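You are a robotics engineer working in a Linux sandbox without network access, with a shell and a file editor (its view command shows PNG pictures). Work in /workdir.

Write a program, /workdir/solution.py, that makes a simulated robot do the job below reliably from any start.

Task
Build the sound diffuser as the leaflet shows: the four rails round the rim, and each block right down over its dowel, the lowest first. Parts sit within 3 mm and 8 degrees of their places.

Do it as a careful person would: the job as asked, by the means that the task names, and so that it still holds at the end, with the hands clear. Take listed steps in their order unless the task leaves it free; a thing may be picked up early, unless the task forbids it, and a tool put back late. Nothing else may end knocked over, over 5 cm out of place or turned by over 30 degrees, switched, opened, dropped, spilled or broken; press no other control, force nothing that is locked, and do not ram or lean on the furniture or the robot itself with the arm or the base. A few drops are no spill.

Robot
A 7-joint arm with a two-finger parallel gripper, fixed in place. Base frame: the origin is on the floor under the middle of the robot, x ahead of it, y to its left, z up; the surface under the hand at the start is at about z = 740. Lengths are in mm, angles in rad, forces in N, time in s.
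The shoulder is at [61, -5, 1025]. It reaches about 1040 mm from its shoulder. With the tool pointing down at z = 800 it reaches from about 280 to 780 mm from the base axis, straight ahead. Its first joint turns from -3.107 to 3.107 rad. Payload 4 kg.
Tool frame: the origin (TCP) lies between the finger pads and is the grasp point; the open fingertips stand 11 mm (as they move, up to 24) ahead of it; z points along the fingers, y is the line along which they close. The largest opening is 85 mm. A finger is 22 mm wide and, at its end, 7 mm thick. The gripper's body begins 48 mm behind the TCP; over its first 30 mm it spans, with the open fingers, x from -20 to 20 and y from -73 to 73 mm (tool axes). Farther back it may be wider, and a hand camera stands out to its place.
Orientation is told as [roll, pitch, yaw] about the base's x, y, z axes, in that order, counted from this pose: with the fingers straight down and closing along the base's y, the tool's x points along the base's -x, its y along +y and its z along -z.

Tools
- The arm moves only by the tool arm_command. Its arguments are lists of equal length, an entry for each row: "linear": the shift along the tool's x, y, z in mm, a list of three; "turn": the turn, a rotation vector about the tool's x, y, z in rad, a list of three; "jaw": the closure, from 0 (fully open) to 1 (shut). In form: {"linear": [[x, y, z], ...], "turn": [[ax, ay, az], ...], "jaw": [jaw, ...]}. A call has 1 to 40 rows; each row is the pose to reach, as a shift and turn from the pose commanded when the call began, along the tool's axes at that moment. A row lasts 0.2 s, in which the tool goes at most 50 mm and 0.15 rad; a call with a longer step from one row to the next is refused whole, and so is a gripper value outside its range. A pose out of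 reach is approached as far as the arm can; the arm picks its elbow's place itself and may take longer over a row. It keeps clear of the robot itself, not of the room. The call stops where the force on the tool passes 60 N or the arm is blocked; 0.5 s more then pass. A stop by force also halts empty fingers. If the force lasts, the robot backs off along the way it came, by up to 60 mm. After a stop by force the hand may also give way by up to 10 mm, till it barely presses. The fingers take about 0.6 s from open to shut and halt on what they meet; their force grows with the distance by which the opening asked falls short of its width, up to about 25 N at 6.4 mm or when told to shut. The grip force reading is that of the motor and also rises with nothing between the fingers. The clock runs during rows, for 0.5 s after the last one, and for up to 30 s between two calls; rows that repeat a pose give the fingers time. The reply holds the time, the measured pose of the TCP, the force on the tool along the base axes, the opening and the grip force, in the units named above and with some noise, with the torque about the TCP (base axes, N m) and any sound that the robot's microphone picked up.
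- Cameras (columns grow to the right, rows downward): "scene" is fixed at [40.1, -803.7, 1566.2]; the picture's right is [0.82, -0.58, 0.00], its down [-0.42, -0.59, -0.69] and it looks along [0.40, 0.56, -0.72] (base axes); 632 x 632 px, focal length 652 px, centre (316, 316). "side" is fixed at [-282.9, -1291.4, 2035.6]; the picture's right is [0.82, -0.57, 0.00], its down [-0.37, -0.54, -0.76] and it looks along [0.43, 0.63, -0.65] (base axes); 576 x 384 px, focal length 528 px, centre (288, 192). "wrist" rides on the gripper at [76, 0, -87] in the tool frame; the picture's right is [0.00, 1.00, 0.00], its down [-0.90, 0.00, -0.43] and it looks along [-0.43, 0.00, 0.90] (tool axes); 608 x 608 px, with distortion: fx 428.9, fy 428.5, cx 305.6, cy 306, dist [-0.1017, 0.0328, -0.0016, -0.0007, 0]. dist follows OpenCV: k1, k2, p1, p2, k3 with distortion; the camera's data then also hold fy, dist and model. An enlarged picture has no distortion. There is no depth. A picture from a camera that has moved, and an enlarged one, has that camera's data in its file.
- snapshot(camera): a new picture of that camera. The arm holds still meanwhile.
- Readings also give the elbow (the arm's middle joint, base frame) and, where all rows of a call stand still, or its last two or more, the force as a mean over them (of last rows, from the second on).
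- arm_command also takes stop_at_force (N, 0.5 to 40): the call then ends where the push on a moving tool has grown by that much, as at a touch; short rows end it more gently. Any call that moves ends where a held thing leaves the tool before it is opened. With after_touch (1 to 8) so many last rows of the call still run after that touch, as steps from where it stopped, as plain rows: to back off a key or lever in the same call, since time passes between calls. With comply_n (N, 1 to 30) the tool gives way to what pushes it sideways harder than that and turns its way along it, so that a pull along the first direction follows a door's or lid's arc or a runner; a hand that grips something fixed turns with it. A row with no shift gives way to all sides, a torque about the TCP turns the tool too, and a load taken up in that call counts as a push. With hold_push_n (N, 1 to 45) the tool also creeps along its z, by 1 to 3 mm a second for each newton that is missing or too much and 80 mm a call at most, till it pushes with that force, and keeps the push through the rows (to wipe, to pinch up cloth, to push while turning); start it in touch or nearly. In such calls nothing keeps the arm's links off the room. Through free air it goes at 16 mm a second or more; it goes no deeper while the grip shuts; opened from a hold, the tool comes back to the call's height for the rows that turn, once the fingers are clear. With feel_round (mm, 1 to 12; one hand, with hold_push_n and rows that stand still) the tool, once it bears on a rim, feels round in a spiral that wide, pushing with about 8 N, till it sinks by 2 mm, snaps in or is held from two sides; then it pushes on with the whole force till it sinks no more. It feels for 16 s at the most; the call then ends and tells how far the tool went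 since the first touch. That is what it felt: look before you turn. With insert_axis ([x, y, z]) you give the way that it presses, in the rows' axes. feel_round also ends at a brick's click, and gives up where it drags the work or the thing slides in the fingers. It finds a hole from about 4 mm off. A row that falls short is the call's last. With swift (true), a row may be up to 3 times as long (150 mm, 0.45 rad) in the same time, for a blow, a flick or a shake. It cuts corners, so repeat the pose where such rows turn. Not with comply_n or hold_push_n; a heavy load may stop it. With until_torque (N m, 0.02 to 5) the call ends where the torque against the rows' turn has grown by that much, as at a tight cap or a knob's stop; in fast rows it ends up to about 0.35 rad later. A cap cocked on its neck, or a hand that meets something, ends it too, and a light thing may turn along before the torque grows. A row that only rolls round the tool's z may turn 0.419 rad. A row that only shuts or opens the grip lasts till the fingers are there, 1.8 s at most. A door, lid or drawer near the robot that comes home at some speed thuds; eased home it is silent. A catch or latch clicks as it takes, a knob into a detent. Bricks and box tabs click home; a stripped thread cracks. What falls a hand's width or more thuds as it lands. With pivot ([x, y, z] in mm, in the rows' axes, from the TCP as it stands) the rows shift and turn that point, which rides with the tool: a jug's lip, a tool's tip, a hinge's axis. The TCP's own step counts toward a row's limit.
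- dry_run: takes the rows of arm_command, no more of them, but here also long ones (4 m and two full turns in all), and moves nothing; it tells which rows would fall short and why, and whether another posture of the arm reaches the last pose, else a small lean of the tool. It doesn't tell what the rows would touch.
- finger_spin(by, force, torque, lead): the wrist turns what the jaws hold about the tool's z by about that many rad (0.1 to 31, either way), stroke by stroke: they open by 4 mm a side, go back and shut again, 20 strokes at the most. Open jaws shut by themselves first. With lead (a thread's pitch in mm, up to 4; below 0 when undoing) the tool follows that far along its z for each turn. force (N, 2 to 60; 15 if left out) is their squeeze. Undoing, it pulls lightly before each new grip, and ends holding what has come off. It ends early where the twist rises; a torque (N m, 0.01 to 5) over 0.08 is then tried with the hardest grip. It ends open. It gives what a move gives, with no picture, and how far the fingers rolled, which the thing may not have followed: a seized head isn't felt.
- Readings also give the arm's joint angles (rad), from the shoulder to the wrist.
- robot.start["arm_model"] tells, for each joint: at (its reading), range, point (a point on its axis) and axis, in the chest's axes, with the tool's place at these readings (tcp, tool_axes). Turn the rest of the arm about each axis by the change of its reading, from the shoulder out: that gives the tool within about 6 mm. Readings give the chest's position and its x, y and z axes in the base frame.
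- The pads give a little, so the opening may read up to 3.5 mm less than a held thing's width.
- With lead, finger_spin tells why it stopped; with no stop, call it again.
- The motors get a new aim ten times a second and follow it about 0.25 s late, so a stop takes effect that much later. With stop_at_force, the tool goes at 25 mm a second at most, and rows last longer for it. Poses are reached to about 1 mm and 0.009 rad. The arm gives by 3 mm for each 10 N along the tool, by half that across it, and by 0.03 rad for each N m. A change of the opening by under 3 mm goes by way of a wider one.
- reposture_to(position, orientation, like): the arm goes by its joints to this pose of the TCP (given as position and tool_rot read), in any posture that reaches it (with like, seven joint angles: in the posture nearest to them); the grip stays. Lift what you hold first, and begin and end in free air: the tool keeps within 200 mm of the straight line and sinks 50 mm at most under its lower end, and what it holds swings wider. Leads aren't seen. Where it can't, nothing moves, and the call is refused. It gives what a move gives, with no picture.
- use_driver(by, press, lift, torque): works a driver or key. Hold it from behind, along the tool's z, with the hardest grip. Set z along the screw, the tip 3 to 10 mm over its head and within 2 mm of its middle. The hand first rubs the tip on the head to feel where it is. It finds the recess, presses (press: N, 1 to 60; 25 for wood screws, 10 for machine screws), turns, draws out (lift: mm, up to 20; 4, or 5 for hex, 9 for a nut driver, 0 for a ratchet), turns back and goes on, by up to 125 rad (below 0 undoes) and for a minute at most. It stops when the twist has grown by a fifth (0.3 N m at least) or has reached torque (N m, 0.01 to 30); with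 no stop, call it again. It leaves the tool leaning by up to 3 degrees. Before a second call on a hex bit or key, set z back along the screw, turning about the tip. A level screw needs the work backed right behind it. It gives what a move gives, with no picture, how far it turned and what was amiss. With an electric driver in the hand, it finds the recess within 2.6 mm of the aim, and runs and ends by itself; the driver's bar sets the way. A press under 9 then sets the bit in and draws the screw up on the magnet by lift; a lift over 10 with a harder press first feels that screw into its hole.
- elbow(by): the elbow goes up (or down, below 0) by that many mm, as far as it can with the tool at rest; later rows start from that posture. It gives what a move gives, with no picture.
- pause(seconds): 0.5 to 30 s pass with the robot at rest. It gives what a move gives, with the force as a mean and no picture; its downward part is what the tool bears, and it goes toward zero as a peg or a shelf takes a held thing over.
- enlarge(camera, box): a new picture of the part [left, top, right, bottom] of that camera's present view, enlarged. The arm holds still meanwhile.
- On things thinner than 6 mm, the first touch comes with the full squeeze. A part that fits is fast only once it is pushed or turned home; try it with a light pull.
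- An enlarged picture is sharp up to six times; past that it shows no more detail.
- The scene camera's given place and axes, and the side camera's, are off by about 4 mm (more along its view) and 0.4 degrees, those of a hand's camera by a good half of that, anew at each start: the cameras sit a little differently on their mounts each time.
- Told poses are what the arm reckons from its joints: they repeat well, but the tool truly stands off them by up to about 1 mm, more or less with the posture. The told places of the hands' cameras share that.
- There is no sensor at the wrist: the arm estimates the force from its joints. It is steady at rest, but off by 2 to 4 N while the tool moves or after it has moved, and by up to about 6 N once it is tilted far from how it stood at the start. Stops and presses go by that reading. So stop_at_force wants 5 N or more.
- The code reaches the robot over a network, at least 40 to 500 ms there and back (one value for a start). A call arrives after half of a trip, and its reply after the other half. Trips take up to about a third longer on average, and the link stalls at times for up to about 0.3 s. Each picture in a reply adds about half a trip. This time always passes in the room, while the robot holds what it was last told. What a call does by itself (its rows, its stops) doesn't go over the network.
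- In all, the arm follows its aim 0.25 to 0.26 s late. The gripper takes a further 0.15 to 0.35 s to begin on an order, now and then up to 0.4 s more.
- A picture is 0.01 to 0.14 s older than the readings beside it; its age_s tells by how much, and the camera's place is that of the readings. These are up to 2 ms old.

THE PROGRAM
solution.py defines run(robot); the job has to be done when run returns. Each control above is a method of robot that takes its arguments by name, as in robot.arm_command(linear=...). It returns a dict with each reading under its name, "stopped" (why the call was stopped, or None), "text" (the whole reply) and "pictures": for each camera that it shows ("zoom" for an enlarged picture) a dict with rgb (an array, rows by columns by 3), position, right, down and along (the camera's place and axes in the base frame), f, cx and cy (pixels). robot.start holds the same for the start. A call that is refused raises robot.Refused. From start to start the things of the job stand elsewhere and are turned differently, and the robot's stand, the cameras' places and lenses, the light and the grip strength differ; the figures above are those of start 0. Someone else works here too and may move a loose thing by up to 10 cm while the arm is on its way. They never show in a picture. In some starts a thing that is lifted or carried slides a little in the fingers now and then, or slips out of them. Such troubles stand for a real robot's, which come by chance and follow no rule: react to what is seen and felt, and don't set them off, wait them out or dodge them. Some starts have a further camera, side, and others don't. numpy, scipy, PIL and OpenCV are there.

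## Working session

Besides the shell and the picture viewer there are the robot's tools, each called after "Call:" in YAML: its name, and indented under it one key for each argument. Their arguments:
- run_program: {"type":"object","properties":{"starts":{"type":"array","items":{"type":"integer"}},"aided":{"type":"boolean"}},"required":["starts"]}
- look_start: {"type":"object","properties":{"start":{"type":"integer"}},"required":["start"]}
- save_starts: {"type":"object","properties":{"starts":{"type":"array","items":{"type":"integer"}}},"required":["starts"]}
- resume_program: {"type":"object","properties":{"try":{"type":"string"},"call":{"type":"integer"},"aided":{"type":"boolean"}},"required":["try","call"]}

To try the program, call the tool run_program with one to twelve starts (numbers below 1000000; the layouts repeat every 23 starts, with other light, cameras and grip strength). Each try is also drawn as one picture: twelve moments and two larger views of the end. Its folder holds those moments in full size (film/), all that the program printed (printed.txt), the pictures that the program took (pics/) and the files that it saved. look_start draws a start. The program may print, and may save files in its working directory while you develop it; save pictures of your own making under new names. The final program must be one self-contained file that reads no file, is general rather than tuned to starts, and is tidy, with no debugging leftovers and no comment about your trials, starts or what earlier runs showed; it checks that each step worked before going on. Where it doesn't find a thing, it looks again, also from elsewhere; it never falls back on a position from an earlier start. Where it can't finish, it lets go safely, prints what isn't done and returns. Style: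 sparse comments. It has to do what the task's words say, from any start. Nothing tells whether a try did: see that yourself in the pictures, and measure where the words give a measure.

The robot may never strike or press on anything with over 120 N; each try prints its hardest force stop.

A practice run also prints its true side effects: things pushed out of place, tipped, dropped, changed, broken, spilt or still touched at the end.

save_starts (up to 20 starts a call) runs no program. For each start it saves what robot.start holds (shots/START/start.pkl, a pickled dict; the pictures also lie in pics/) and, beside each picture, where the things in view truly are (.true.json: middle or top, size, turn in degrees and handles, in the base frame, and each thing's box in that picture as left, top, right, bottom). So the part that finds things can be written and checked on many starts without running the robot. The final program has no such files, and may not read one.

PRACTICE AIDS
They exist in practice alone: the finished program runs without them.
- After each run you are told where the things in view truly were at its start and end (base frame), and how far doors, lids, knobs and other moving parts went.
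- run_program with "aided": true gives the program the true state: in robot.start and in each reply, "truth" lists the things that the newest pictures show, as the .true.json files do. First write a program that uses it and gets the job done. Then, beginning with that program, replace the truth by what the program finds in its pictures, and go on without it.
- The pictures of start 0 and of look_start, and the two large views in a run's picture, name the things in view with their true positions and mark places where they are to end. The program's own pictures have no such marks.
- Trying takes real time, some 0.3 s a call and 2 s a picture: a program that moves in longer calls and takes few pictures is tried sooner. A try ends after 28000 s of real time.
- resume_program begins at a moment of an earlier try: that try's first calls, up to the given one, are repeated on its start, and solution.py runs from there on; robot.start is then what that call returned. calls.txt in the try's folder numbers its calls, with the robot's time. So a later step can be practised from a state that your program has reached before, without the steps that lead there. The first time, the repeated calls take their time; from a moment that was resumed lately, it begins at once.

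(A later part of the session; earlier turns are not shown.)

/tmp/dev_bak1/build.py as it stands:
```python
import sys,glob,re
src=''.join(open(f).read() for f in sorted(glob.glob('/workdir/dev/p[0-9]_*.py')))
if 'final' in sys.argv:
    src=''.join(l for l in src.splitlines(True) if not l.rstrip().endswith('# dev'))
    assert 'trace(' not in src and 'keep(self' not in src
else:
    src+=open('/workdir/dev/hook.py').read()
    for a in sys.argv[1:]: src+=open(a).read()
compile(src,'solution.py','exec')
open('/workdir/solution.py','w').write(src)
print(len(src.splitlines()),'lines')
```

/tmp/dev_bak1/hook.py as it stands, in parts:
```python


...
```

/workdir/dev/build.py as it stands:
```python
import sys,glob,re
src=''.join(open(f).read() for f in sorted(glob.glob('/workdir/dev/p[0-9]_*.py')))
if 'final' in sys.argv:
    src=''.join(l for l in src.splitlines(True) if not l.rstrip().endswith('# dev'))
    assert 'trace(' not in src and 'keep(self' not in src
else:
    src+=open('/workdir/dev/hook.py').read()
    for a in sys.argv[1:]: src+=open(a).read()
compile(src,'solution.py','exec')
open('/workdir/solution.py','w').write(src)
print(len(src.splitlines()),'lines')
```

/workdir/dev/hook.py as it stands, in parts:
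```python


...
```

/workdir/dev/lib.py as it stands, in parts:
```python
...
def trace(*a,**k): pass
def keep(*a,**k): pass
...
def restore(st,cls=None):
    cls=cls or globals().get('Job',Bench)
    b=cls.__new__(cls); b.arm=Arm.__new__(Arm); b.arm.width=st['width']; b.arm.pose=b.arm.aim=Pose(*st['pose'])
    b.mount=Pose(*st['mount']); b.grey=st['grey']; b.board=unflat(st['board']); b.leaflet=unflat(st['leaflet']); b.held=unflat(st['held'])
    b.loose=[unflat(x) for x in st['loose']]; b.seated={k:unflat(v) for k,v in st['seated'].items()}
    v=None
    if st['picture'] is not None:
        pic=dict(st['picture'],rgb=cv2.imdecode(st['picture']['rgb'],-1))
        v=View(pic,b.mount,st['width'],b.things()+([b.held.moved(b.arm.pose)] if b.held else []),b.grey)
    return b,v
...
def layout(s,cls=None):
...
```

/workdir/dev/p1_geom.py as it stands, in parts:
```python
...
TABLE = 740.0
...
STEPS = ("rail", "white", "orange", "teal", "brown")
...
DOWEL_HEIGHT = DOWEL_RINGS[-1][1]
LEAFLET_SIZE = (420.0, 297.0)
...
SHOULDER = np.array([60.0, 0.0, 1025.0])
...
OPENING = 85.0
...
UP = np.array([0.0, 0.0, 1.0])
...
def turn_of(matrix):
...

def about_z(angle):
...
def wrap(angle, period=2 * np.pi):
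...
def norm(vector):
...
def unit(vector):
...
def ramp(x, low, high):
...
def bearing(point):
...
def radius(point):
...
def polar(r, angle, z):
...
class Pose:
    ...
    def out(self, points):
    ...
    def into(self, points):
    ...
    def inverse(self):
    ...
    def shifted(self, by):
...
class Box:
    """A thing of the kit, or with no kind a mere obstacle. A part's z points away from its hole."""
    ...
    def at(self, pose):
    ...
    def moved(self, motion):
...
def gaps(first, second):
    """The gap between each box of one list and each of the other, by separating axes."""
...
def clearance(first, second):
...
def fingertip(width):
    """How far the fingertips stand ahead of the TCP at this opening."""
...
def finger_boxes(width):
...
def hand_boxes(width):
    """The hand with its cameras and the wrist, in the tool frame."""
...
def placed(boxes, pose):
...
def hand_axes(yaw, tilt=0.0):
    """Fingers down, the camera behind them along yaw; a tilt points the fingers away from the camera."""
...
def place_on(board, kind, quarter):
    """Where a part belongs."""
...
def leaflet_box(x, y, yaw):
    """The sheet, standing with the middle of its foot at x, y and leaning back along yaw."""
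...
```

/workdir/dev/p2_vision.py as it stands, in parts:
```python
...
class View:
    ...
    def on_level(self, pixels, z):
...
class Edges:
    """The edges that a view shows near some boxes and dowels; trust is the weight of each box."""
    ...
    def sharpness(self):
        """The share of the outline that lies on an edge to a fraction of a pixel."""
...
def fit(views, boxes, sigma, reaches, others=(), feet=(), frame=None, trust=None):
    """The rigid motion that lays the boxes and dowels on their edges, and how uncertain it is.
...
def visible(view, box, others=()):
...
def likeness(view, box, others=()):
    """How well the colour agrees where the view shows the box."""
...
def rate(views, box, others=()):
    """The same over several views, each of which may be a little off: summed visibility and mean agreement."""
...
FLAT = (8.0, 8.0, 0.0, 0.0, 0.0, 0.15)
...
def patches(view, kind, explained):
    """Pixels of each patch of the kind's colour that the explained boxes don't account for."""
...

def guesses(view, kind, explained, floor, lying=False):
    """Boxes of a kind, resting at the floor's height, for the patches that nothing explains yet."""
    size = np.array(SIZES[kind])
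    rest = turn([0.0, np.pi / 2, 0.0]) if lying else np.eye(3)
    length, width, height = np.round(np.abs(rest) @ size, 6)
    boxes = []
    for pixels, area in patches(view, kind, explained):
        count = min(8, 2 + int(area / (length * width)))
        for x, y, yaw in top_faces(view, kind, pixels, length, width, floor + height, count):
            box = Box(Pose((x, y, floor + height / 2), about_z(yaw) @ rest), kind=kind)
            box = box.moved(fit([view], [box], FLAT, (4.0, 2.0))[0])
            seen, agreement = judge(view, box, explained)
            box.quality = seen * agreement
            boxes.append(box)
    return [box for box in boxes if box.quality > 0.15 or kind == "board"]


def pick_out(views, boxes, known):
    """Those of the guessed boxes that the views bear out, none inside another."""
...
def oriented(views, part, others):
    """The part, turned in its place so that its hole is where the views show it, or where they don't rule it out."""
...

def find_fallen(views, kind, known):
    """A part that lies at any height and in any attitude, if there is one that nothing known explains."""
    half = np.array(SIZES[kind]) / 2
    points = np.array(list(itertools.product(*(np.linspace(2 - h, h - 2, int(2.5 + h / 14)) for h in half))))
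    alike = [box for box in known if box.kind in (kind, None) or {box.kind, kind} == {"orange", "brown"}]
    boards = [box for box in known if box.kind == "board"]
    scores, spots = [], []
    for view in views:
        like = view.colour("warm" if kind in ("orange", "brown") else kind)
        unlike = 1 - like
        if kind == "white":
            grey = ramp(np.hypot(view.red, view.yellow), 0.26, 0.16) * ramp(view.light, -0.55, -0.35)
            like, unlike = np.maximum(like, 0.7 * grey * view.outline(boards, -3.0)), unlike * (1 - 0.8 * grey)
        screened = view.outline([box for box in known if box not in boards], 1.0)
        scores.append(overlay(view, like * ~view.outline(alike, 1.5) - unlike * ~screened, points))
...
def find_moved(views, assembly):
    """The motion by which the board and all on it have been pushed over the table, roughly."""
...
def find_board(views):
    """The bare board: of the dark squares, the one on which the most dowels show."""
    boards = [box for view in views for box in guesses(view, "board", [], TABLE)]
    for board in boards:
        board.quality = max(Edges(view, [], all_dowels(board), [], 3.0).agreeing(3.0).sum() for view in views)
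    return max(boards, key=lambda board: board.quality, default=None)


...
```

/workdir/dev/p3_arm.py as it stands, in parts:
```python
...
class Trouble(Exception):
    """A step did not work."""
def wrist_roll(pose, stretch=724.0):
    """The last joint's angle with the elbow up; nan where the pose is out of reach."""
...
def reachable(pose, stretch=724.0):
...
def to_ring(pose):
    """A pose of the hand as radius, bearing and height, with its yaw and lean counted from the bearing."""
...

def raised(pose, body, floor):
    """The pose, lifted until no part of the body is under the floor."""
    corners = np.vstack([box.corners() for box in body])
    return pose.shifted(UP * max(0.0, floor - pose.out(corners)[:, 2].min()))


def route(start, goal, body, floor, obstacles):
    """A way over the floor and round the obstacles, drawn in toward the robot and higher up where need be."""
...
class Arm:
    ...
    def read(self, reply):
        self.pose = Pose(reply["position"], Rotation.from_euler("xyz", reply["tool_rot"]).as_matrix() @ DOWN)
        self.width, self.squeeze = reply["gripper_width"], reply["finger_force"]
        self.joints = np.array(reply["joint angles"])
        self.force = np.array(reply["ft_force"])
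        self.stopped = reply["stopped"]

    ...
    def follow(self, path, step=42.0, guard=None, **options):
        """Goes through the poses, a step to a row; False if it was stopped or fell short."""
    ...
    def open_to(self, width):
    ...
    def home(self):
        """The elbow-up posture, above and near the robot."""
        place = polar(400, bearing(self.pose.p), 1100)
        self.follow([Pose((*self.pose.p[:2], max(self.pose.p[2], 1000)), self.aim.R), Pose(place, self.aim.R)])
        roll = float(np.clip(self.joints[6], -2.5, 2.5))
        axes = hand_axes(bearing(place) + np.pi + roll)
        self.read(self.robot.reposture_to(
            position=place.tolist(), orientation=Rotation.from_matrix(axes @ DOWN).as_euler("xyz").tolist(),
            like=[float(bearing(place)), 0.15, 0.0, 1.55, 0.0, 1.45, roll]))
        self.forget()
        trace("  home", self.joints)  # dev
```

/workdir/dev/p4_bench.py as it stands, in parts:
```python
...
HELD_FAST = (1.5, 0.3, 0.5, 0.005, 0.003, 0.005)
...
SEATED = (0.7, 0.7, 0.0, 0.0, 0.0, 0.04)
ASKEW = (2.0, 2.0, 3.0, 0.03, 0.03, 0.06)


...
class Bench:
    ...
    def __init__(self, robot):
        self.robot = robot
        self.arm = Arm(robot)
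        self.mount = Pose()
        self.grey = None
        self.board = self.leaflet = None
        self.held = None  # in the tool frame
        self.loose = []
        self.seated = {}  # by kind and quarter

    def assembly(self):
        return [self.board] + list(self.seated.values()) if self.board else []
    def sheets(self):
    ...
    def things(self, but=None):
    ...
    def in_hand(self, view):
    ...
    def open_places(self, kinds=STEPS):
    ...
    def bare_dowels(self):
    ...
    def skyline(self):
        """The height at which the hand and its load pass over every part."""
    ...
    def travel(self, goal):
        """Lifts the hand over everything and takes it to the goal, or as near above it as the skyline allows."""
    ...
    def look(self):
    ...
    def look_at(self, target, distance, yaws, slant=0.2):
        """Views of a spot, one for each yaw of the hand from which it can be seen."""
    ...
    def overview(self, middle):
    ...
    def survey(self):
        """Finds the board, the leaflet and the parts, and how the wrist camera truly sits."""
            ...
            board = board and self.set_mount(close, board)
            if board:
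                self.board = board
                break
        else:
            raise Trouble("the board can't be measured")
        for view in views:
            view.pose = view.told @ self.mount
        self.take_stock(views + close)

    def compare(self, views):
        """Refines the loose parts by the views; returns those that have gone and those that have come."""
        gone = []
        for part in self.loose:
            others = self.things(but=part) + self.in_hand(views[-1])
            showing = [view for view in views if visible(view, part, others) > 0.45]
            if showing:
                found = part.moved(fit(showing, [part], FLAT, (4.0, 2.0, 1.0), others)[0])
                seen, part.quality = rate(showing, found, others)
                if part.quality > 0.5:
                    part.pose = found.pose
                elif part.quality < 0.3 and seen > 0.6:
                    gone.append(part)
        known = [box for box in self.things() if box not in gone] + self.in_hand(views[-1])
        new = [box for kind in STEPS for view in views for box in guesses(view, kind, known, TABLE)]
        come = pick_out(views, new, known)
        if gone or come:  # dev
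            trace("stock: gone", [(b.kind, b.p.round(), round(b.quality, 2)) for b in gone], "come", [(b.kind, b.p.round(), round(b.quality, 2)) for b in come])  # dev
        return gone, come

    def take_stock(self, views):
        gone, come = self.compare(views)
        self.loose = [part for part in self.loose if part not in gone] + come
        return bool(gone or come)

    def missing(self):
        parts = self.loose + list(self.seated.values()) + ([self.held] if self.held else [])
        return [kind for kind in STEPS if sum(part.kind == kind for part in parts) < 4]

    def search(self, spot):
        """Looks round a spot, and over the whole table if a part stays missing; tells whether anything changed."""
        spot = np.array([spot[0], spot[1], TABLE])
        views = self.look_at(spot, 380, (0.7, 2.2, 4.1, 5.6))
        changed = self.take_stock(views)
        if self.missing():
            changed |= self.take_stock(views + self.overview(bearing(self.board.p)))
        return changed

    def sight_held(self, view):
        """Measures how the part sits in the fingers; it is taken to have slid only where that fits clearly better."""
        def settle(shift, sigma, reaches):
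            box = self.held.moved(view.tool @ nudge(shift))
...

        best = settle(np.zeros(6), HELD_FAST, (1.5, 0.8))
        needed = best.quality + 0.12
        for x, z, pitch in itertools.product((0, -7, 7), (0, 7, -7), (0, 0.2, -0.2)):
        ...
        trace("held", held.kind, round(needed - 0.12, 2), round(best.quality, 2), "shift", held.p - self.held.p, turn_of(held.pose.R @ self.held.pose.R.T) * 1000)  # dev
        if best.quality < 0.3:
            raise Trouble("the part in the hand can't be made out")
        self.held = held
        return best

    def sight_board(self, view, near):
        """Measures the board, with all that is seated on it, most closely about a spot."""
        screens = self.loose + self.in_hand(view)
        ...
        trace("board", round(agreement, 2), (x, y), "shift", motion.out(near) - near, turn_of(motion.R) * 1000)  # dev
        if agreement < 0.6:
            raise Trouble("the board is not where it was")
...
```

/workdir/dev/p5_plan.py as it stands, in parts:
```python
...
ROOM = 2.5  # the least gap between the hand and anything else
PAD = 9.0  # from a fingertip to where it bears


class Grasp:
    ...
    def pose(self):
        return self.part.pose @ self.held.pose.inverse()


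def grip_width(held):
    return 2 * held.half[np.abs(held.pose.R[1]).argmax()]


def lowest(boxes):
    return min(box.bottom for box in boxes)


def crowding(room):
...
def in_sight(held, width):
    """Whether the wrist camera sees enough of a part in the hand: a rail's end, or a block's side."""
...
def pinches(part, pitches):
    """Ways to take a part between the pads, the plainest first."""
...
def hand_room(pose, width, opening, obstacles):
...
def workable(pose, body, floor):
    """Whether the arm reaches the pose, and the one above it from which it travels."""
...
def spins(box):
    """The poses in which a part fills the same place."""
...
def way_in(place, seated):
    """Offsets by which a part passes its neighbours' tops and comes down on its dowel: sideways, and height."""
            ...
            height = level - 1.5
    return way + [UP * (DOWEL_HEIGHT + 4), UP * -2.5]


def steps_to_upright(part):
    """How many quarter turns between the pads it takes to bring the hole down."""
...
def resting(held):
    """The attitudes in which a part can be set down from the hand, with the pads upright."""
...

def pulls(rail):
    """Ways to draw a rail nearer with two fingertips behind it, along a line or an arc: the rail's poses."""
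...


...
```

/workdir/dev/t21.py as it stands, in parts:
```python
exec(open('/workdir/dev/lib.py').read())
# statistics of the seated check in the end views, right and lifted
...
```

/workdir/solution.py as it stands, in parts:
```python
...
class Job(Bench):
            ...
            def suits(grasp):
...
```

```bash
cd /workdir; python3 - <<'E'
p='dev/p4_bench.py'; s=open(p).read()
s=s.replace('''ASKEW = (2.0, 2.0, 3.0, 0.03, 0.03, 0.06)
''','''ALL_ROUND = (0.7, 2.2, 4.1, 5.6)  # yaws of the hand
''')
s=s.replace('''        self.seated = {}  # by kind and quarter
''','''        self.seated = {}  # by kind and quarter
        self.outline = None  # of the part of the table where things have stood
''')
a=s.index("        self.take_stock(views + close)"); b=s.index("    def sight_held(")
s=s[:a]+'''        self.take_stock(views + close)
        if self.missing():
            self.search(self.board.p)
        corners = np.vstack([box.corners() for box in self.things(but=self.leaflet)])
        self.outline = cv2.convexHull(np.float32(corners[:, :2]))

    def compare(self, views, rests=(False,)):
        """Refines the loose parts by the views; returns those that have gone and those that have come."""
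        gone, carried = [], [box for view in views for box in self.in_hand(view)]
        for part in self.loose:
            others = self.things(but=part) + carried
            showing = [view for view in views if visible(view, part, others) > 0.45]
            if showing:
                found = part.moved(fit(showing, [part], FLAT, (4.0, 2.0, 1.0), others)[0])
                seen, part.quality = rate(showing, found, others)
                if part.quality > 0.5:
                    part.pose = oriented(showing, found, others)
                elif part.quality < 0.3 and seen > 0.6:
                    gone.append(part)
        known = [box for box in self.things() if box not in gone] + carried
        new = [box for kind in STEPS for view in views for lying in rests if not (lying and kind == "rail")
               for box in guesses(view, kind, known, lying)]
        come = pick_out(views, new, known)
        for part in come:
            part.pose = oriented(views, part, known + [box for box in come if box is not part])
        if gone or come:  # dev
            trace("stock: gone", [(b.kind, b.p.round(), round(b.quality, 2)) for b in gone], "come", [(b.kind, b.p.round(), round(b.quality, 2), b.pose.R[2].round(1)) for b in come])  # dev
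        return gone, come

    def take_stock(self, views, fallen=False):
        """Brings the list of loose parts up to date, and tells whether it changed."""
        gone, come = self.compare(views, (False, True) if fallen else (False,))
        self.loose = [part for part in self.loose if part not in gone] + come
        for kind in self.missing() if fallen else ():
            part = find_fallen(views, kind, self.things())
            if part:
                part.pose = oriented(views, part, self.things())
                self.loose.append(part)
                come.append(part)
                trace("fallen found", kind, part.p, part.pose.R[2])  # dev
        return bool(gone or come)

    def missing(self):
        parts = self.loose + list(self.seated.values()) + ([self.held] if self.held else [])
        return [kind for kind in STEPS if sum(part.kind == kind for part in parts) < 4]

    def suspects(self, views, near):
        """Spots that show the colour of a missing part, the nearest first."""
        spots = [view.on_level([pixels.mean(0)], TABLE + 25)[0] for kind in self.missing() for view in views
                 for pixels, _ in patches(view, kind, look_alikes(kind, self.things()))]
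        distinct = []
        for spot in sorted(spots, key=lambda spot: norm(spot - near)):
            if all(norm(spot - other) > 120 for other in distinct):
                distinct.append(spot)
        return distinct

    def search(self, spot):
        """Looks round a spot, and over the whole table if a part stays missing; tells whether anything changed."""
        def look_round(point):
            return self.take_stock(self.look_at(np.r_[point[:2], TABLE + 15], 340, ALL_ROUND, 0.4), True)

        changed = look_round(spot)
        if self.missing():
            views = self.overview(bearing(self.board.p))
            for suspect in self.suspects(views, spot)[:3]:
                changed |= bool(self.missing()) and look_round(suspect)
            changed |= bool(self.missing()) and self.take_stock(views, True)
        return changed

    def holding(self):
        return bool(self.held) and abs(self.arm.width - grip_width(self.held) + 1) < 3.5

'''+s[b:]
s=s.replace('''        """Measures how the part sits in the fingers; it is taken to have slid only where that fits clearly better."""
''','''        """Measures how the part sits in the fingers, taking it to have slid only where that fits clearly better."""
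''')
s=s.replace('''        best = settle(np.zeros(6), HELD_FAST, (1.5, 0.8))
''','''        if not self.holding():
            raise Trouble("the part has slipped out of the fingers")
        best = settle(np.zeros(6), HELD_FAST, (1.5, 0.8))
''')
s=s.replace('''        if best.quality < 0.3:
            raise Trouble("the part in the hand can't be made out")
        self.held = held
        return best
''','''        if best.quality > 0.3:
            self.held = held
        return best.quality > 0.3
''')
a=s.index("        if agreement < 0.6:")
s=s[:a]+'''        if agreement > 0.55:
            self.move_assembly(motion)
        return agreement > 0.55

    def move_assembly(self, motion):
        for box in self.assembly():
            box.pose = motion @ box.pose

    def sitting(self, view, key):
        """The part in a place as a view shows it, how much of it shows, and how surely it sits right down there."""
        place = place_on(self.board, *key)
        others = self.things(but=self.seated.get(key)) + self.in_hand(view)
        part = place.moved(fit([view], [place], SEATED, (2.5, 1.2, 0.8), others)[0])
        sureness = Edges(view, [part], (), others, 1.0).sharpness() * ramp(likeness(view, part, others), 0.25, 0.5)
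        close = norm(part.p - place.p) < 1.6 and abs(wrap(part.pose.yaw - place.pose.yaw)) < 0.12
        return part, visible(view, part, others), sureness * close

    def review(self):
        """Looks at the board from all sides, finds it again if it was moved, and settles which places are filled."""
        views = self.look_at(self.board.p + 30 * UP, 310, ALL_ROUND, 0.2 if self.held else 0.35)
        if sum(self.sight_board(view, self.board.p) for view in views) < 0.6 * len(views):
            board = None if self.seated else find_board(views)
            motion = board.pose @ self.board.pose.inverse() if board else find_moved(views, self.assembly())
            self.move_assembly(motion)
            if sum(self.sight_board(view, self.board.p) for view in views) < 0.6 * len(views):
                self.move_assembly(motion.inverse())
        keys = list(self.seated) + self.open_places(self.missing())
        findings = [[self.sitting(view, key)[1:] for key in keys] for view in views if self.sight_board(view, self.board.p)]
        if not findings:
            raise Trouble("the board is not to be found")
        for key, (seen, sureness) in zip(keys, np.reshape(findings, (len(findings), -1, 2)).transpose(1, 2, 0)):
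            sureness = seen @ sureness / max(seen.sum(), 1e-9)
            trace("review", key, round(seen.sum(), 1), round(sureness, 2))  # dev
            if seen.sum() > 0.8 and sureness < 0.35:
                self.seated.pop(key, None)
            elif seen.sum() > 0.8 and sureness > 0.6:
                self.seated.setdefault(key, place_on(self.board, *key))
'''
s=s.replace('''        """Measures the board, with all that is seated on it, most closely about a spot."""''','''        """Measures the board and all that is seated on it, most closely about a spot; False if it isn't there."""''')
open(p,'w').write(s)

p='dev/p2_vision.py'; s=open(p).read()
s=s.replace('''def guesses(view, kind, explained, floor, lying=False):
    """Boxes of a kind, resting at the floor's height, for the patches that nothing explains yet."""''','''def guesses(view, kind, explained, lying=False):
    """Boxes of a kind, resting on the table, for the patches that nothing explains yet."""''')
s=s.replace("floor + height, count","TABLE + height, count").replace("(x, y, floor + height / 2)","(x, y, TABLE + height / 2)").replace('guesses(view, "board", [], TABLE)','guesses(view, "board", [])')
s=s.replace('''    alike = [box for box in known if box.kind in (kind, None) or {box.kind, kind} == {"orange", "brown"}]
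    boards = [box for box in known if box.kind == "board"]
''','''    alike, boards = look_alikes(kind, known), [box for box in known if box.kind == "board"]
''')
s=s.replace('''def find_fallen(''','''def look_alikes(kind, boxes):
    return [box for box in boxes if box.kind in (kind, None) or {box.kind, kind} == {"orange", "brown"}]


def find_fallen(''')
open(p,'w').write(s)

p='dev/p5_plan.py'; s=open(p).read()
s=s.replace('''PAD = 9.0  # from a fingertip to where it bears
''','''PAD = 9.0  # from a fingertip to where it bears
HOOK = 5.0  # the opening for pulling with the fingertips
''')
s=s.replace('''        return self.part.pose @ self.held.pose.inverse()
''','''        return self.part.pose @ self.held.pose.inverse()

    @property
    def above(self):
        """The pose from which the pads slide down along the part."""
        pose = self.pose
        back = UP - pose.R[2, 1] * pose.R[:, 1]
        rise = raised(pose, finger_boxes(self.opening), self.part.top + 12).p[2] - pose.p[2]
        return pose.shifted(back * rise / back[2])
''')
a=s.index("def pulls(rail):")
s=s[:a]+'''def hook(rail, spot, floor):
    """The hand, leaning outward as little as will do, with its fingertips just behind a spot on a rail."""
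    outward = unit(np.cross(rail.pose.R[:, 0], UP))
    outward *= np.sign(outward @ (spot - SHOULDER))
    hand = hand_boxes(HOOK)
    for tilt in np.arange(0.15, 1.0, 0.05):
        axes = hand_axes(bearing(spot) + np.pi, -tilt)
        pose = Pose(np.r_[spot[:2], TABLE + 6] - axes @ (-11, 0, fingertip(HOOK)) + 12 * outward, axes)
        while clearance(placed(hand, pose), [rail]) < 4:
            pose = pose.shifted(outward)
        if workable(pose, hand, floor):
            return pose
    return None


def pulls(rail, floor):
    """Ways to swing either end of a rail toward the robot: the hand's poses, and the rail at each."""
    for end in (-1, 1):
        spot, pivot = (rail.pose.out((end * along, 0.0, 0.0)) for along in (70, -80))
        start = hook(rail, spot, floor)
        if start:
            sense = np.sign(np.cross(spot - pivot, SHOULDER - spot)[2])
            motions = [Pose(pivot, about_z(sense * angle)) @ Pose(-pivot) for angle in np.arange(0, 1.1, 0.08)]
            yield ([start.shifted(motion.out(spot) - spot) for motion in motions],
                   [rail.moved(motion) for motion in motions])
'''
open(p,'w').write(s)
E
cat > dev/p6_job.py <<'E'


PITCHES = (0.0, -0.12, 0.12, -0.25, 0.25, -0.38, -0.5, -0.62, -0.75, -0.88)
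STEEP = (0.5, -0.5, 0.65, -0.65, 0.8, -0.8, 0.92, -0.92, 1.05, -1.05)


class Planner(Bench):
    def __init__(self, robot):
        super().__init__(robot)
        self.mishaps = []  # poses of the hand at which a step failed

    def fixtures(self):
        """The assembly and the leaflet, with the space that it leans over."""
        x, y, _ = self.leaflet.p
        away = about_z(self.leaflet.pose.yaw)
        stand = Box(Pose((x, y, TABLE + 60) + away @ (60, 0, 0), away), (120, LEAFLET_SIZE[0], 120))
        return self.assembly() + [self.leaflet, stand]

    def obstacles(self, but=None):
        return self.fixtures() + [part for part in self.loose if part is not but]

    def dowels(self):
        return [Box(Pose(foot + UP * DOWEL_HEIGHT / 2, self.board.pose.R), (7, 7, DOWEL_HEIGHT))
                for foot in self.bare_dowels()]

    def unease(self, pose):
        """A cost for nearing the wrist's limit, and for repeating what has failed."""
        repeats = sum(norm(pose.p - other.p) < 12 and norm(turn_of(pose.R @ other.R.T)) < 0.2 for other in self.mishaps)
        return max(0.0, abs(wrist_roll(pose)) - 2.3) + 4 * repeats

    def seats(self, held, but=None):
        """Ways to bring a part held like this to a place: cost, quarter and the tool's pose."""
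        found, width = [], grip_width(held)
        body, obstacles, dowels = hand_boxes(width) + [held], self.obstacles(but), self.dowels()
        for kind, quarter in self.open_places([held.kind]):
            place = place_on(self.board, kind, quarter)
            if clearance([place], [part for part in self.loose if part is not but]) < 0.5:
                continue
            for pose in spins(place):
                pose = pose @ held.pose.inverse()
                if workable(pose, body, self.skyline()) and reachable(pose.shifted(40 * UP), 720.0):
                    room = min(hand_room(pose, width, width + 6, obstacles) - 1,
                               hand_room(pose, width, width + 6, dowels) + 1)
                    if room > ROOM - 1:
                        outward = unit(pose.p - self.board.p)[:2] @ pose.R[:2, 0]
                        cost = crowding(room + 3) - 0.4 * outward - radius(pose.p) / 200 + self.unease(pose)
                        found.append((cost, quarter, pose))
        return found

    def best_grasp(self, part, suits=None, pitches=PITCHES, obstacles=None):
        """The best way to take a part, of those that suit what is to be done with it."""
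        obstacles = obstacles or self.obstacles(but=part)
        if clearance([part], [self.board]) < 40:
            obstacles = obstacles + self.dowels()
        best = None
        for grasp in pinches(part, pitches):
            if best and grasp.cost >= best.cost:
                break
            pose, width = grasp.pose, grasp.width
            hand = hand_boxes(width + 9)
            if not workable(pose, hand + [grasp.held], self.skyline()) or lowest(placed(hand, pose)) < TABLE + 5 \
                    or clearance(hand, [grasp.held]) < 4:
                continue
            rooms = {margin: hand_room(pose, width, width + margin, obstacles) for margin in (16, 9)}
            margin = min(rooms, key=lambda m: crowding(rooms[m]) - m / 7)
            grasp.opening = width + margin
            grasp.cost += crowding(rooms[margin]) + (margin < 16) + self.unease(pose)
            if rooms[margin] > ROOM and not (best and grasp.cost >= best.cost) and (not suits or suits(grasp)):
                best = grasp
        return best

    def seating_grasp(self, part, origin=None):
        """The best way to take a part that lets it go straight to a place; origin is where it stands now."""
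        origin = origin or part
        if not part.upright:
            return None
        return self.best_grasp(part, lambda grasp: in_sight(grasp.held, grasp.width) and self.seats(grasp.held, origin),
                               obstacles=self.obstacles(but=origin))

    def on_table(self, box):
        return all(cv2.pointPolygonTest(self.outline, (float(x), float(y)), True) > -15
                   for x, y, _ in box.corners()[[0, 3, 5, 6]])

    def can_set(self, held, spot, obstacles):
        pose, width = spot.pose @ held.pose.inverse(), grip_width(held)
        hand = hand_boxes(width)
        return (clearance([spot], obstacles) > 20 and workable(pose, hand + [held], self.skyline())
                and lowest(placed(hand, pose)) > TABLE + 4 and hand_room(pose, width, width + 12, obstacles) > 2 * ROOM)

    def free_spot(self, held, steps, origin=None, away_from=None):
        """A roomy spot within easy reach for a part held like this, so many quarter turns from upright at most."""
        obstacles = self.obstacles(but=origin)
        for attitude in sorted(resting(held), key=lambda R: steps_to_upright(held.at(Pose(R=R)))):
            if steps_to_upright(held.at(Pose(R=attitude))) > steps:
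                break
            height = np.abs(attitude[2]) @ held.half
            spots = [held.at(Pose(polar(r, angle, TABLE + height), about_z(angle + yaw) @ attitude))
                     for r in range(380, 700, 35) for angle in bearing(self.board.p) + np.arange(-1.2, 1.21, 0.08)
                     for yaw in np.arange(8) * np.pi / 4]
            spots = [spot for spot in spots if self.on_table(spot)]
            if not spots:
                continue
            room = gaps(spots, obstacles).min(1)
            merit = np.minimum(room, 70) - 100 * (room < 22) - np.array([abs(radius(spot.p) - 520) / 10 for spot in spots])
            if origin and steps == steps_to_upright(origin):
                merit -= 100 * (gaps(spots, [origin])[:, 0] < 15)
            if away_from:
                merit += 0.5 * np.minimum(gaps(spots, [away_from])[:, 0], 260)
            for k in np.argsort(-merit)[:300]:
                if self.can_set(held, spots[k], obstacles):
                    return spots[k]
        return None

    def plan_shift(self, part, away_from=None):
        """A grasp and a spot for setting a part down elsewhere, nearer to upright if it isn't."""
        steps = steps_to_upright(part)
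        for aim in range(max(0, steps - 1), steps + 1):
            spots = {}

            def spot_for(grasp):
                key = tuple(np.round(grasp.held.pose.R, 1).ravel())
                if key not in spots:
                    spots[key] = self.free_spot(grasp.held, aim, part, away_from)
                return spots[key] if spots[key] and self.can_set(grasp.held, spots[key], self.obstacles(part)) else None

            grasp = self.best_grasp(part, spot_for, PITCHES if aim == steps else STEEP)
            if grasp:
                return grasp, spot_for(grasp)
        return None

    def approaches(self, part):
        """Ways to get at a part if no loose thing were near: the room that each needs, and the pull if it is one."""
        fixtures, hand = self.fixtures(), hand_boxes(HOOK)
        grasp = self.best_grasp(part, obstacles=fixtures)
        if grasp:
            yield placed(hand_boxes(grasp.opening), grasp.pose), None
        if part.kind == "rail" and part.top < TABLE + 25 and radius(part.p) > 680:
            for way, swept in pulls(part, self.skyline()):
                for count in range(5, len(way)):
                    zone = swept[2:count] + [box for pose in way[:count] for box in placed(hand, pose)]
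                    if not reachable(way[count - 1]) or clearance(zone, fixtures) < 8:
                        break
                    if self.best_grasp(swept[count - 3], pitches=PITCHES[:8], obstacles=fixtures):
                        yield zone, (way[:count], swept[count - 1])
                        break

    def blockers(self, zone, but):
        found = [part for part in self.loose if part is not but and clearance(zone, [part]) < 6]
        return sorted(found, key=lambda part: -part.top)


# ---------------------------------------------------------------- the job

TOUCH, PUSH = 7.0, 14.0  # N
RETRIES = ((0, 0, 0), (0, 0, 0), (0.8, 0, 0), (-0.8, 0, 0), (0, 0.8, 0), (0, -0.8, 0))  # in the tool frame
MOST_MOVES, MOST_SETBACKS = 18, 5  # from one seated part to the next


class Job(Planner):
    def __init__(self, robot):
        super().__init__(robot)
        self.checked = False  # whether a search has just borne out what is known
        self.target = None  # the pose that the hand is making for

    def advance(self):
        """Does the next thing toward seating the lowest part that is still wanted."""
        kind = self.open_places()[0][0]
        parts = sorted((part for part in self.loose if part.kind == kind), key=lambda part: radius(part.p))
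        strays = self.blockers([Box(self.board.pose.shifted(70 * UP), (204, 204, 104))], None)
        for group in (strays, parts):
            grasps = [grasp for grasp in (self.seating_grasp(part) for part in group if part.kind == kind) if grasp]
            if grasps:
                return self.take(min(grasps, key=lambda grasp: grasp.cost)) and self.seat()
            for part in group:
                shift = self.plan_shift(part)
                if shift and (group is strays or not part.upright or self.seating_grasp(shift[1], part)):
                    return self.take(shift[0]) and self.set_down(shift[1])
        options = sorted(((self.blockers(zone, part), part, pull) for part in parts for zone, pull in self.approaches(part)),
                         key=lambda option: len(option[0]))
        for boxes, margin in (([place_on(self.board, *key) for key in self.open_places([kind])], 45), (parts, 100)):
            options += [(self.blockers([Box(box.pose, 2 * (box.half + margin))], box), box, None) for box in boxes if parts]
        for blockers, part, pull in options:
            if pull and not blockers:
                return self.pull(part, *pull)
            for blocker in blockers:
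                shift = self.plan_shift(blocker, away_from=part)
                if shift:
                    return self.take(shift[0]) and self.set_down(shift[1])
        raise Trouble(f"no {kind} part can be {'taken' if parts else 'found'}")

    def undisturbed(self, part):
        """Looks whether the part and its surroundings are as thought; if not, finds out how they are."""
        axis = part.pose.R[:, 2]
        gone, come = self.compare([self.look()])
        trace("part", round(part.quality, 2))  # dev
        as_thought = part.quality > 0.25 if self.checked else part.quality > 0.5 and not gone and not come
        if as_thought and axis @ part.pose.R[:, 2] > 0.9:
            return True
        self.checked = not self.search(part.p)
        return False

    def descend(self, *path, step=8.0):
        """Goes over the first pose and down through them all, feeling its way."""
        if not self.arm.follow([over(path[0], self.arm.aim.p[2]), *path], step, TOUCH):
            raise Trouble("the hand met something on its way down")

    def take(self, grasp):
        arm, part = self.arm, grasp.part
        trace("take", part.kind, part.p, "ring", to_ring(grasp.pose), "held", grasp.held.p, "open", grasp.opening, round(grasp.cost, 1))  # dev

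        def feasible():
            return self.undisturbed(part) and \
                hand_room(grasp.pose, grasp.width, grasp.opening, self.obstacles(but=part)) > ROOM - 1.5

        self.target, arm.jaw = grasp.pose, 0.0
        self.travel(grasp.above)
        if not feasible():
            return False
        arm.open_to(grasp.opening)
        self.descend(grasp.above)
        if not feasible():
            return False
        self.descend(grasp.above, grasp.pose, step=4.0)
        self.loose.remove(part)
        self.held, self.checked = grasp.held, False
        arm.open_to(0.0)
        if not (self.holding() and arm.rise(25.0, 6.0) and self.holding()):
            raise Trouble("the part did not come up in the fingers")
        return True

    def let_go(self):
        """Opens the fingers a little and lifts them off the part."""
        arm, part = self.arm, self.held.moved(self.arm.pose)
        arm.open_to(arm.width + 7)
        self.held = None
        arm.follow([raised(arm.aim, finger_boxes(arm.width), part.top + 15)], 6.0)
        return part

    def line_up(self, key):
        """Measures part and board in one picture; gives the hand's pose that seats it, and how far off it is now."""
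        view = self.look()
        if not self.sight_held(view):
            raise Trouble("the part in the hand can't be made out")
        if not self.sight_board(view, place_on(self.board, *key).p):
            raise Trouble("the board is not where it was")
        place, width = place_on(self.board, *key), grip_width(self.held)
        goal = min((pose @ self.held.pose.inverse() for pose in spins(place)),
                   key=lambda pose: norm(turn_of(pose.R @ self.target.R.T)))
        return goal, self.held.moved(view.tool).p - place.p, \
            reachable(goal, 730.0) and hand_room(goal, width, width + 6, self.obstacles()) > 0

    def seat(self):
        arm, kind = self.arm, self.held.kind
        seats = self.seats(self.held)
        if not seats:
            raise Trouble("the part can't reach a place as it is held")
        _, quarter, self.target = min(seats, key=lambda seat: seat[0])
        key = kind, quarter
        trace("seat", kind, quarter, to_ring(self.target))  # dev
        self.travel(self.target)
        goal, off, roomy = self.line_up(key)
        way = way_in(place_on(self.board, *key), list(self.seated.values()))
        if roomy:
            self.descend(goal.shifted(way[0] + UP))
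            goal, off, roomy = self.line_up(key)
        for aside in RETRIES:
            if not roomy:
                raise Trouble("the part has slid too far in the fingers")
            path = [goal.shifted(goal.R @ aside + offset) for offset in way[-2 if off[2] < DOWEL_HEIGHT + 2 else 0:]]
            arm.follow([over(arm.aim, path[0].p[2])] + path, 1.8, PUSH)
            goal, off, roomy = self.line_up(key)
            trace("reached", kind, aside, off, "by tool", arm.pose.p - goal.p)  # dev
            if off[2] < 2 and norm(off[:2]) < 2.5:
                break
        else:
            raise Trouble("the part does not go down")
        self.let_go()
        self.seated[key] = place_on(self.board, *key)
        view = self.look()
        found = self.sight_board(view, self.seated[key].p)
        part, seen, sureness = self.sitting(view, key)
        trace("seated", kind, place_on(self.board, *key).pose.into(part.p), round(wrap(part.pose.yaw - self.seated[key].pose.yaw) * 1000), round(seen, 2), round(sureness, 2))  # dev
        if found and sureness > 0.45:
            self.seated[key] = part
        else:
            self.review()
        if key not in self.seated:
            raise Trouble("the part does not sit right")
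        return True

    def set_down(self, spot=None):
        """Sets the part down at a spot, or at another if that one turns out not to be free."""
        arm = self.arm
        for attempt in range(3):
            spot = spot or self.free_spot(self.held, 2)
            if not spot:
                break
            self.target = spot.pose @ self.held.pose.inverse()
            trace("set down", spot.p, spot.pose.R[2], to_ring(self.target))  # dev
            self.travel(self.target)
            view = self.look()
            slack = 3.0 if self.sight_held(view) else 25.0
            self.take_stock([view])
            if self.can_set(self.held, spot, self.obstacles()):
                goal = spot.pose @ self.held.pose.inverse()
                self.descend(goal.shifted((slack + 5) * UP))
                arm.follow([goal.shifted(-min(slack, 4.0) * UP)], 1.6, TOUCH)
                if arm.pose.p[2] > goal.p[2] + slack + 1:
                    raise Trouble("the part met something on its way down")
                self.let_go()
                self.loose.append(spot)
                return True
            spot = None
        raise Trouble("there is no room on the table")

    def pull(self, rail, way, result):
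        arm, told = self.arm, rail.p
        trace("pull", rail.p, result.p, to_ring(way[0]), to_ring(way[-1]))  # dev
        self.target, arm.jaw = way[0], 0.0
        self.travel(way[0])
        if not self.undisturbed(rail):
            return False
        way = [pose.shifted(rail.p - told) for pose in way]
        arm.open_to(HOOK)
        self.descend(way[0], step=5.0)
        drawn = arm.follow(way[1:], 4.0, 2 * TOUCH)
        back = arm.aim.shifted(-6 * unit(way[-1].p - way[-2].p))
        arm.follow([back, raised(back, self.body(), rail.top + 25)], 5.0)
        rail.pose, self.checked, arm.jaw = result.pose, False, 0.0
        self.search(result.p)
        if not drawn:
            raise Trouble("the rail was held up")
        return True

    def clear_off(self):
        """Lifts the hand straight out of where it is, with the part if it still has it."""
        arm = self.arm
        arm.follow([arm.aim] * 3)
        if not self.holding():
            self.held = None
            if arm.jaw == 1 and arm.width > 5:
                arm.open_to(arm.width + 7)
        arm.follow([raised(arm.aim, self.body(), self.skyline())], 8.0)
        if not self.holding():
            self.held = None
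            arm.open_to(OPENING)

    def recover(self, spot, afresh):
        """Frees the hand after a step that went wrong at a spot, and looks how things stand."""
        self.clear_off()
        if afresh:
            self.arm.home()
        self.checked = False
        if self.held or norm((spot - self.board.p)[:2]) < 220:
            self.review()
        if self.held:
            self.set_down()
        self.search(spot)

    def build(self):
        """Works until a last look finds every place filled, or until nothing more comes of it."""
        self.survey()
        record = moves = setbacks = 0
        mishap = None
        while moves < MOST_MOVES and setbacks < MOST_SETBACKS:
            moves += 1
            try:
                if mishap is not None:
                    self.recover(mishap, afresh=setbacks > 1)
                    mishap = None
                elif self.open_places():
                    self.advance()
                else:
                    self.review()
                    if not self.open_places():
                        return
            except (Trouble, self.robot.Refused) as trouble:
                print(f"Setback: {trouble}.")
                trace("TROUBLE", trouble)  # dev
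                setbacks += 1
                mishap = self.arm.pose.p if mishap is None else mishap
                self.mishaps += [self.target] if self.target else []
            if len(self.seated) > record:
                record, moves, setbacks = len(self.seated), 0, 0
        raise Trouble("nothing more comes of it")

    def withdraw(self):
        """Puts down what the hand still holds, and takes the hand clear."""
        arm = self.arm
        if self.held:
            self.clear_off()
        if self.held:
            try:
                self.set_down()
            except Trouble:
                arm.follow([over(arm.aim, TABLE)], 4.0, TOUCH)
                self.let_go()
        arm.follow([raised(arm.aim, self.body(), self.skyline() + 60)], 10.0)


def run(robot):
    job = Job(robot)
    try:
        job.build()
    except (Trouble, robot.Refused) as trouble:
        print(f"Stopped: {trouble}.")
        trace("Stopped", trouble)  # dev
    finally:
        job.withdraw()
    keep(job, None)  # dev
    wanted = [f"{len(job.open_places([kind]))} x {kind}" for kind in STEPS if job.open_places([kind])]
    print("Not seated: " + ", ".join(wanted) + "." if wanted else "All 20 parts are seated.")
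E
python3 - <<'E'
p='/workdir/dev/p5_plan.py'; s=open(p).read()
s=s.replace('''    return way + [UP * (DOWEL_HEIGHT + 4), UP * -2.5]''','''    way += [UP * (DOWEL_HEIGHT + 4), UP * -2.5]
    return [way[0] + 4 * UP] + way''')
open(p,'w').write(s)
p='/workdir/dev/p3_arm.py'; s=open(p).read()
s=s.replace('''def raised(pose, body, floor):''','''def over(pose, z):
    return Pose((*pose.p[:2], z), pose.R)


def raised(pose, body, floor):''')
s=s.replace("self.follow([Pose((*self.pose.p[:2], max(self.pose.p[2], 1000)), self.aim.R), Pose(place, self.aim.R)])","self.follow([over(self.aim, max(self.aim.p[2], 1000)), Pose(place, self.aim.R)])")
s=s.replace('''        self.width, self.squeeze = reply["gripper_width"], reply["finger_force"]
''','''        self.width = reply["gripper_width"]
''')
open(p,'w').write(s)
p='/workdir/dev/lib.py'; s=open(p).read()
s=s.replace("b=cls.__new__(cls); b.arm","b=cls.__new__(cls); b.mishaps=[]; b.checked=False; b.target=None; b.arm")
open(p,'w').write(s)
E
cat > dev/t7.py <<'E'
exec(open('/workdir/dev/lib.py').read())
class Sim(Job):
    def take(self,g):
        self.g=g; self.loose.remove(g.part); self.held=g.held
        tilt=np.degrees(np.arccos(min(1,-g.pose.R[2,2])))
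        if tilt>20 or g.cost>4.5: self.notes.append(f'{g.part.kind[0]}{tilt:.0f}/{g.held.p[0]:.0f}/c{g.cost:.1f}')
        self.check(g.pose,hand_boxes(85)); self.arm.aim=raised(g.pose,hand_boxes(g.width)+[g.held],self.skyline())
        return True
    def check(self,goal,body):
        try: route(raised(self.arm.aim,body,self.skyline()),raised(goal,body,self.skyline()),body,self.skyline(),self.sheets())
        except Trouble: self.notes.append('NOROUTE%s%s'%(to_ring(self.arm.aim),to_ring(goal)))
        self.arm.aim=goal
    def seat(self):
        c,q,pose=min(self.seats(self.held),key=lambda x:x[0]); self.check(pose,hand_boxes(self.g.width)+[self.held])
        self.seated[self.held.kind,q]=place_on(self.board,self.held.kind,q); self.held=None
    def set_down(self,spot):
        pose=spot.pose@self.held.pose.inverse(); self.check(pose,hand_boxes(self.g.width)+[self.held])
        self.notes.append(f'[move {spot.kind} {radius(self.g.part.p):.0f}>{radius(spot.p):.0f} room {clearance([spot],self.things()):.0f} s{steps_to_upright(spot)} t{np.degrees(np.arccos(min(1,-pose.R[2,2]))):.0f}]'); self.loose.append(spot); self.held=None
    def pull(self,rail,way,result):
        self.check(way[0],hand_boxes(85)); self.arm.aim=way[-1]
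        self.notes.append(f'[PULL {radius(rail.p):.0f}>{radius(result.p):.0f} d{norm(way[0].p-way[-1].p):.0f} a{np.degrees(wrap(rail.pose.yaw-result.pose.yaw)):.0f} tilt{np.degrees(np.arccos(-way[0].R[2,2])):.0f}]'); rail.pose=result.pose
def prep(s):
    b=layout(s,Sim); b.notes=[]
    if s==15: b.leaflet=leaflet_box(650,-650,-.78)
    b.outline=cv2.convexHull(np.float32(np.vstack([box.corners() for box in b.things(but=b.leaflet)])[:, :2]))
    return b
def play(b,kinds=STEPS):
    try:
      for kind in kinds:
        for _ in range(16):
            if not b.open_places([kind]): break
            b.advance()
        else: b.notes.append('LOOP'); break
    except Trouble as e: b.notes.append('TROUBLE '+str(e))
if __name__=='__main__':
  for s in [int(a) for a in sys.argv[1:]]:
    b=prep(s); t=time.time(); play(b)
    print(s,round(time.time()-t),*b.notes,flush=True)
E
python3 dev/build.py; (OMP_NUM_THREADS=1 python3 dev/t7.py 12 13 0 1 2 3 4 5 6 7 8 9 > /tmp/a.txt 2>&1 &  OMP_NUM_THREADS=1 python3 dev/t7.py 19 10 11 14 15 16 17 18 20 21 22 > /tmp/b.txt 2>&1; wait); cat /tmp/a.txt /tmp/b.txt
```

```text
1972 lines
12 13 [move teal 715>520 room 70 s0 t7] [move teal 760>625 room 71 s0 t14] [PULL 850>832 d48 a18 tilt26] r29/-4/c4.4 [move brown 647>660 room 69 s0 t0] [move orange 395>415 room 59 s0 t0] b29/-17/c2.5 [move brown 802>695 room 67 s0 t29] TROUBLE no rail part can be taken
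13 20 [move teal 743>555 room 106 s0 t14] [PULL 864>846 d48 a18 tilt29] r36/-5/c5.0 [move rail 846>625 room 55 s0 t36] b29/-17/c2.5 [move brown 780>520 room 104 s0 t29]
0 15 r36/-5/c5.0 [move rail 779>625 room 83 s0 t36] b29/-17/c2.5 [move brown 800>520 room 123 s0 t29]
1 16 r36/-5/c5.0 [move rail 884>555 room 76 s0 t36] o0/0/c5.0 b29/-17/c2.5 [move brown 845>520 room 104 s0 t29]
2 19
3 13 r36/60/c7.9 [move rail 882>625 room 88 s0 t36]
4 12 r29/-4/c4.4
5 9 r29/-4/c4.4 b22/-13/c1.9 TROUBLE no brown part can be found
6 13 r36/-5/c5.0 [PULL 772>742 d60 a-23 tilt17] o22/-6/c2.4 TROUBLE no brown part can be found
7 13 r36/-5/c5.0 r29/-26/c5.8 [move rail 828>555 room 84 s0 t29] b22/-13/c1.9
8 14 b29/-17/c2.5 [move brown 799>520 room 222 s0 t29]
9 12
19 17 r36/60/c7.9 t22/-9/c1.9 [move teal 773>520 room 228 s0 t22] [PULL 877>860 d48 a18 tilt29] r36/-5/c5.0 [move rail 860>520 room 67 s0 t36] TROUBLE no teal part can be found
10 14 b36/-21/c3.1 [move brown 842>520 room 143 s0 t36]
11 12 r29/-4/c4.4 r7/-79/c6.9
14 13 r29/-4/c4.4 [move rail 820>625 room 74 s0 t29] b22/-13/c1.9
15 17 o0/0/c5.1
16 13 [PULL 780>724 d106 a-41 tilt23] b22/-13/c1.9
17 12 r29/44/c6.4 r36/40/c7.0 [move rail 842>590 room 80 s0 t36] b22/-13/c1.9
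18 17 r29/-4/c4.4 [PULL 781>752 d60 a-23 tilt17] [move brown 660>520 room 128 s0 t0] [move teal 535>485 room 79 s0 t0] b22/-13/c1.9 TROUBLE no brown part can be found
20 10 b22/-13/c1.9
21 13 r14/-52/c4.8
22 12
```

```bash
cd /workdir; cat > dev/t22.py <<'E'
exec(open('/workdir/dev/t7.py').read().split("if __name__")[0])
import collections
print({s:dict(c) for s in range(23) for c in [collections.Counter(p.kind for p in layout(s).loose)] if sum(c.values())!=20})
b=prep(12); rail=max((p for p in b.loose if p.kind=='rail'),key=lambda p:radius(p.p))
for way,swept in pulls(rail,b.skyline()):
    print('start',to_ring(way[0]))
    for n in range(5,len(way)):
        g=b.best_grasp(swept[n-3],pitches=PITCHES[:8],obstacles=b.fixtures())
        print(n,reachable(way[n-1]),radius(swept[n-3].p).round(),np.degrees(wrap(swept[n-3].pose.yaw-bearing(swept[n-3].p),np.pi)).round(),g and round(g.cost,1))
for s in (6,16,18):
    b=prep(s)
    def pull(rail,way,result):
        g=b.best_grasp(rail); g2=b.best_grasp(rail,obstacles=b.fixtures()); sh=b.plan_shift(rail)
        print(s,len(b.seated),radius(rail.p),np.degrees(wrap(rail.pose.yaw-bearing(rail.p),np.pi)).round(),g and g.cost,g2 and g2.cost,sh and sh[1].p); raise Trouble('x')
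    b.pull=pull; play(b,['rail'])
E
python3 dev/t22.py
```

```text
{5: {'rail': 4, 'white': 4, 'orange': 4, 'teal': 4, 'brown': 3}, 6: {'rail': 4, 'white': 4, 'orange': 4, 'teal': 4, 'brown': 2}, 18: {'rail': 4, 'white': 4, 'orange': 4, 'teal': 4, 'brown': 3}, 19: {'rail': 4, 'white': 4, 'orange': 4, 'teal': 3, 'brown': 4}}
start [927.66  -0.93 771.37   3.14   0.    -0.75]
5 False 887.0 -79.0 None
6 False 880.0 -75.0 None
7 False 874.0 -70.0 None
8 False 868.0 -65.0 None
9 False 863.0 -60.0 None
10 False 857.0 -56.0 None
11 False 852.0 -51.0 7.9
12 False 847.0 -46.0 5.9
13 False 843.0 -41.0 5.0
start [932.03  -1.08 771.37   3.14  -0.    -0.75]
5 False 887.0 82.0 None
6 False 880.0 78.0 None
7 False 874.0 73.0 None
8 False 868.0 68.0 None
9 False 862.0 63.0 None
10 False 857.0 59.0 None
11 False 851.0 54.0 None
12 False 846.0 49.0 7.0
13 False 842.0 44.0 5.0
6 3 772.044687825776 -81.0 None None None
16 3 779.8006155422038 73.0 None None None
18 3 781.4345781957694 -80.0 None None None
```

```bash
cd /workdir; python3 - <<'E'
p='dev/p5_plan.py'; s=open(p).read()
a=s.index("def hook(")
s=s[:a]+'''def hook(rail, spot, floor):
    """The hand, leaning outward as little as will do, with its fingertips just behind a spot on a rail."""
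    outward = unit(np.cross(rail.pose.R[:, 0], UP))
    outward *= np.sign(outward @ (spot - SHOULDER))
    hand = hand_boxes(HOOK)
    for tilt in np.arange(0.2, 1.0, 0.025):
        axes = hand_axes(bearing(spot) + np.pi, -tilt)
        pose = Pose(np.r_[spot[:2], TABLE + 6] - axes @ (-11, 0, fingertip(HOOK)) + 15 * outward, axes)
        while reachable(pose) and clearance(placed(hand, pose), [rail]) < 4:
            pose = pose.shifted(outward)
        if workable(pose, hand, floor):
            return pose
    return None


def pull_way(rail, end, floor):
    """Swings one end of a rail toward the robot: the hand's poses, each with the rail's."""
    spot, pivot = (rail.pose.out((end * along, 0.0, 0.0)) for along in (70, -80))
    sense = np.sign(np.cross(spot - pivot, SHOULDER - spot)[2])
    for angle in np.arange(0, 1.3, 0.08):
        motion = Pose(pivot, about_z(sense * angle)) @ Pose(-pivot)
        swung = rail.moved(motion)
        pose = hook(swung, motion.out(spot), floor)
        if not pose or abs(unit(swung.pose.R[:, 0]) @ about_z(bearing(pose.p))[:, 0]) > 0.78:
            return
        yield pose, swung
'''
open(p,'w').write(s)
p='dev/p6_job.py'; s=open(p).read()
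a=s.index("            for way, swept in pulls(part"); b=s.index("    def blockers(")
s=s[:a]+'''            for end in (-1, 1):
                way, swept, zone = [], [], []
                for pose, swung in pull_way(part, end, self.skyline()):
                    boxes = placed(hand, pose) + [swung] * (len(way) > 1)
                    if clearance(boxes, fixtures) < 8:
                        break
                    way, swept, zone = way + [pose], swept + [swung], zone + boxes
                    if len(way) > 4 and self.best_grasp(swept[-3], pitches=PITCHES[:8], obstacles=fixtures):
                        break
                if len(way) > 4:
                    yield zone, (way, swept[-1])

'''+s[b:]
open(p,'w').write(s)
p='dev/t7.py'; s=open(p).read()
s=s.replace("if not b.open_places([kind]): break","if not any(p.kind==kind for p in b.loose):\n                for k in b.open_places([kind]): b.seated[k]=place_on(b.board,*k)\n                break")
open(p,'w').write(s)
E
python3 dev/build.py; (OMP_NUM_THREADS=1 python3 dev/t7.py 12 13 6 > /tmp/a.txt 2>&1 &  OMP_NUM_THREADS=1 python3 dev/t7.py 19 16 18 > /tmp/b.txt 2>&1; wait); cat /tmp/a.txt /tmp/b.txt
```

```text
1976 lines
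12 37 t22/-9/c2.3 [move teal 760>520 room 70 s0 t22] [PULL 850>832 d46 a18 tilt24] r29/-4/c4.4 [PULL 899>843 d112 a-46 tilt42] r36/-5/c5.0 [move rail 843>660 room 48 s0 t36] o43/-7/c5.7 [move orange 677>590 room 100 s0 t43] b29/-17/c2.5 [move brown 802>520 room 138 s0 t29]
13 20 [PULL 864>846 d45 a18 tilt27] r36/-5/c8.2 [move rail 846>660 room 78 s0 t36] b29/-17/c2.5 [move brown 780>520 room 104 s0 t29]
6 14 r36/-5/c5.0 [PULL 772>742 d54 a-23 tilt16] o22/-6/c2.4
19 29 r36/60/c7.9 [move brown 734>520 room 242 s0 t14] [move teal 723>520 room 97 s0 t14] t22/-9/c1.9 [move teal 773>590 room 72 s0 t22] NOROUTE[593.77   0.45 814.32   5.5    0.27   0.27][948.8   -0.76 770.65   3.18   0.03  -0.82] [PULL 877>781 d186 a-73 tilt47] r29/-4/c4.4 [move rail 781>695 room 57 s0 t29]
16 14 [PULL 780>724 d107 a-41 tilt23] b22/-13/c1.9
18 17 r29/-4/c4.4 [PULL 781>752 d53 a-23 tilt17] [move brown 660>520 room 128 s0 t0] [move teal 535>485 room 79 s0 t0] b22/-13/c1.9
```

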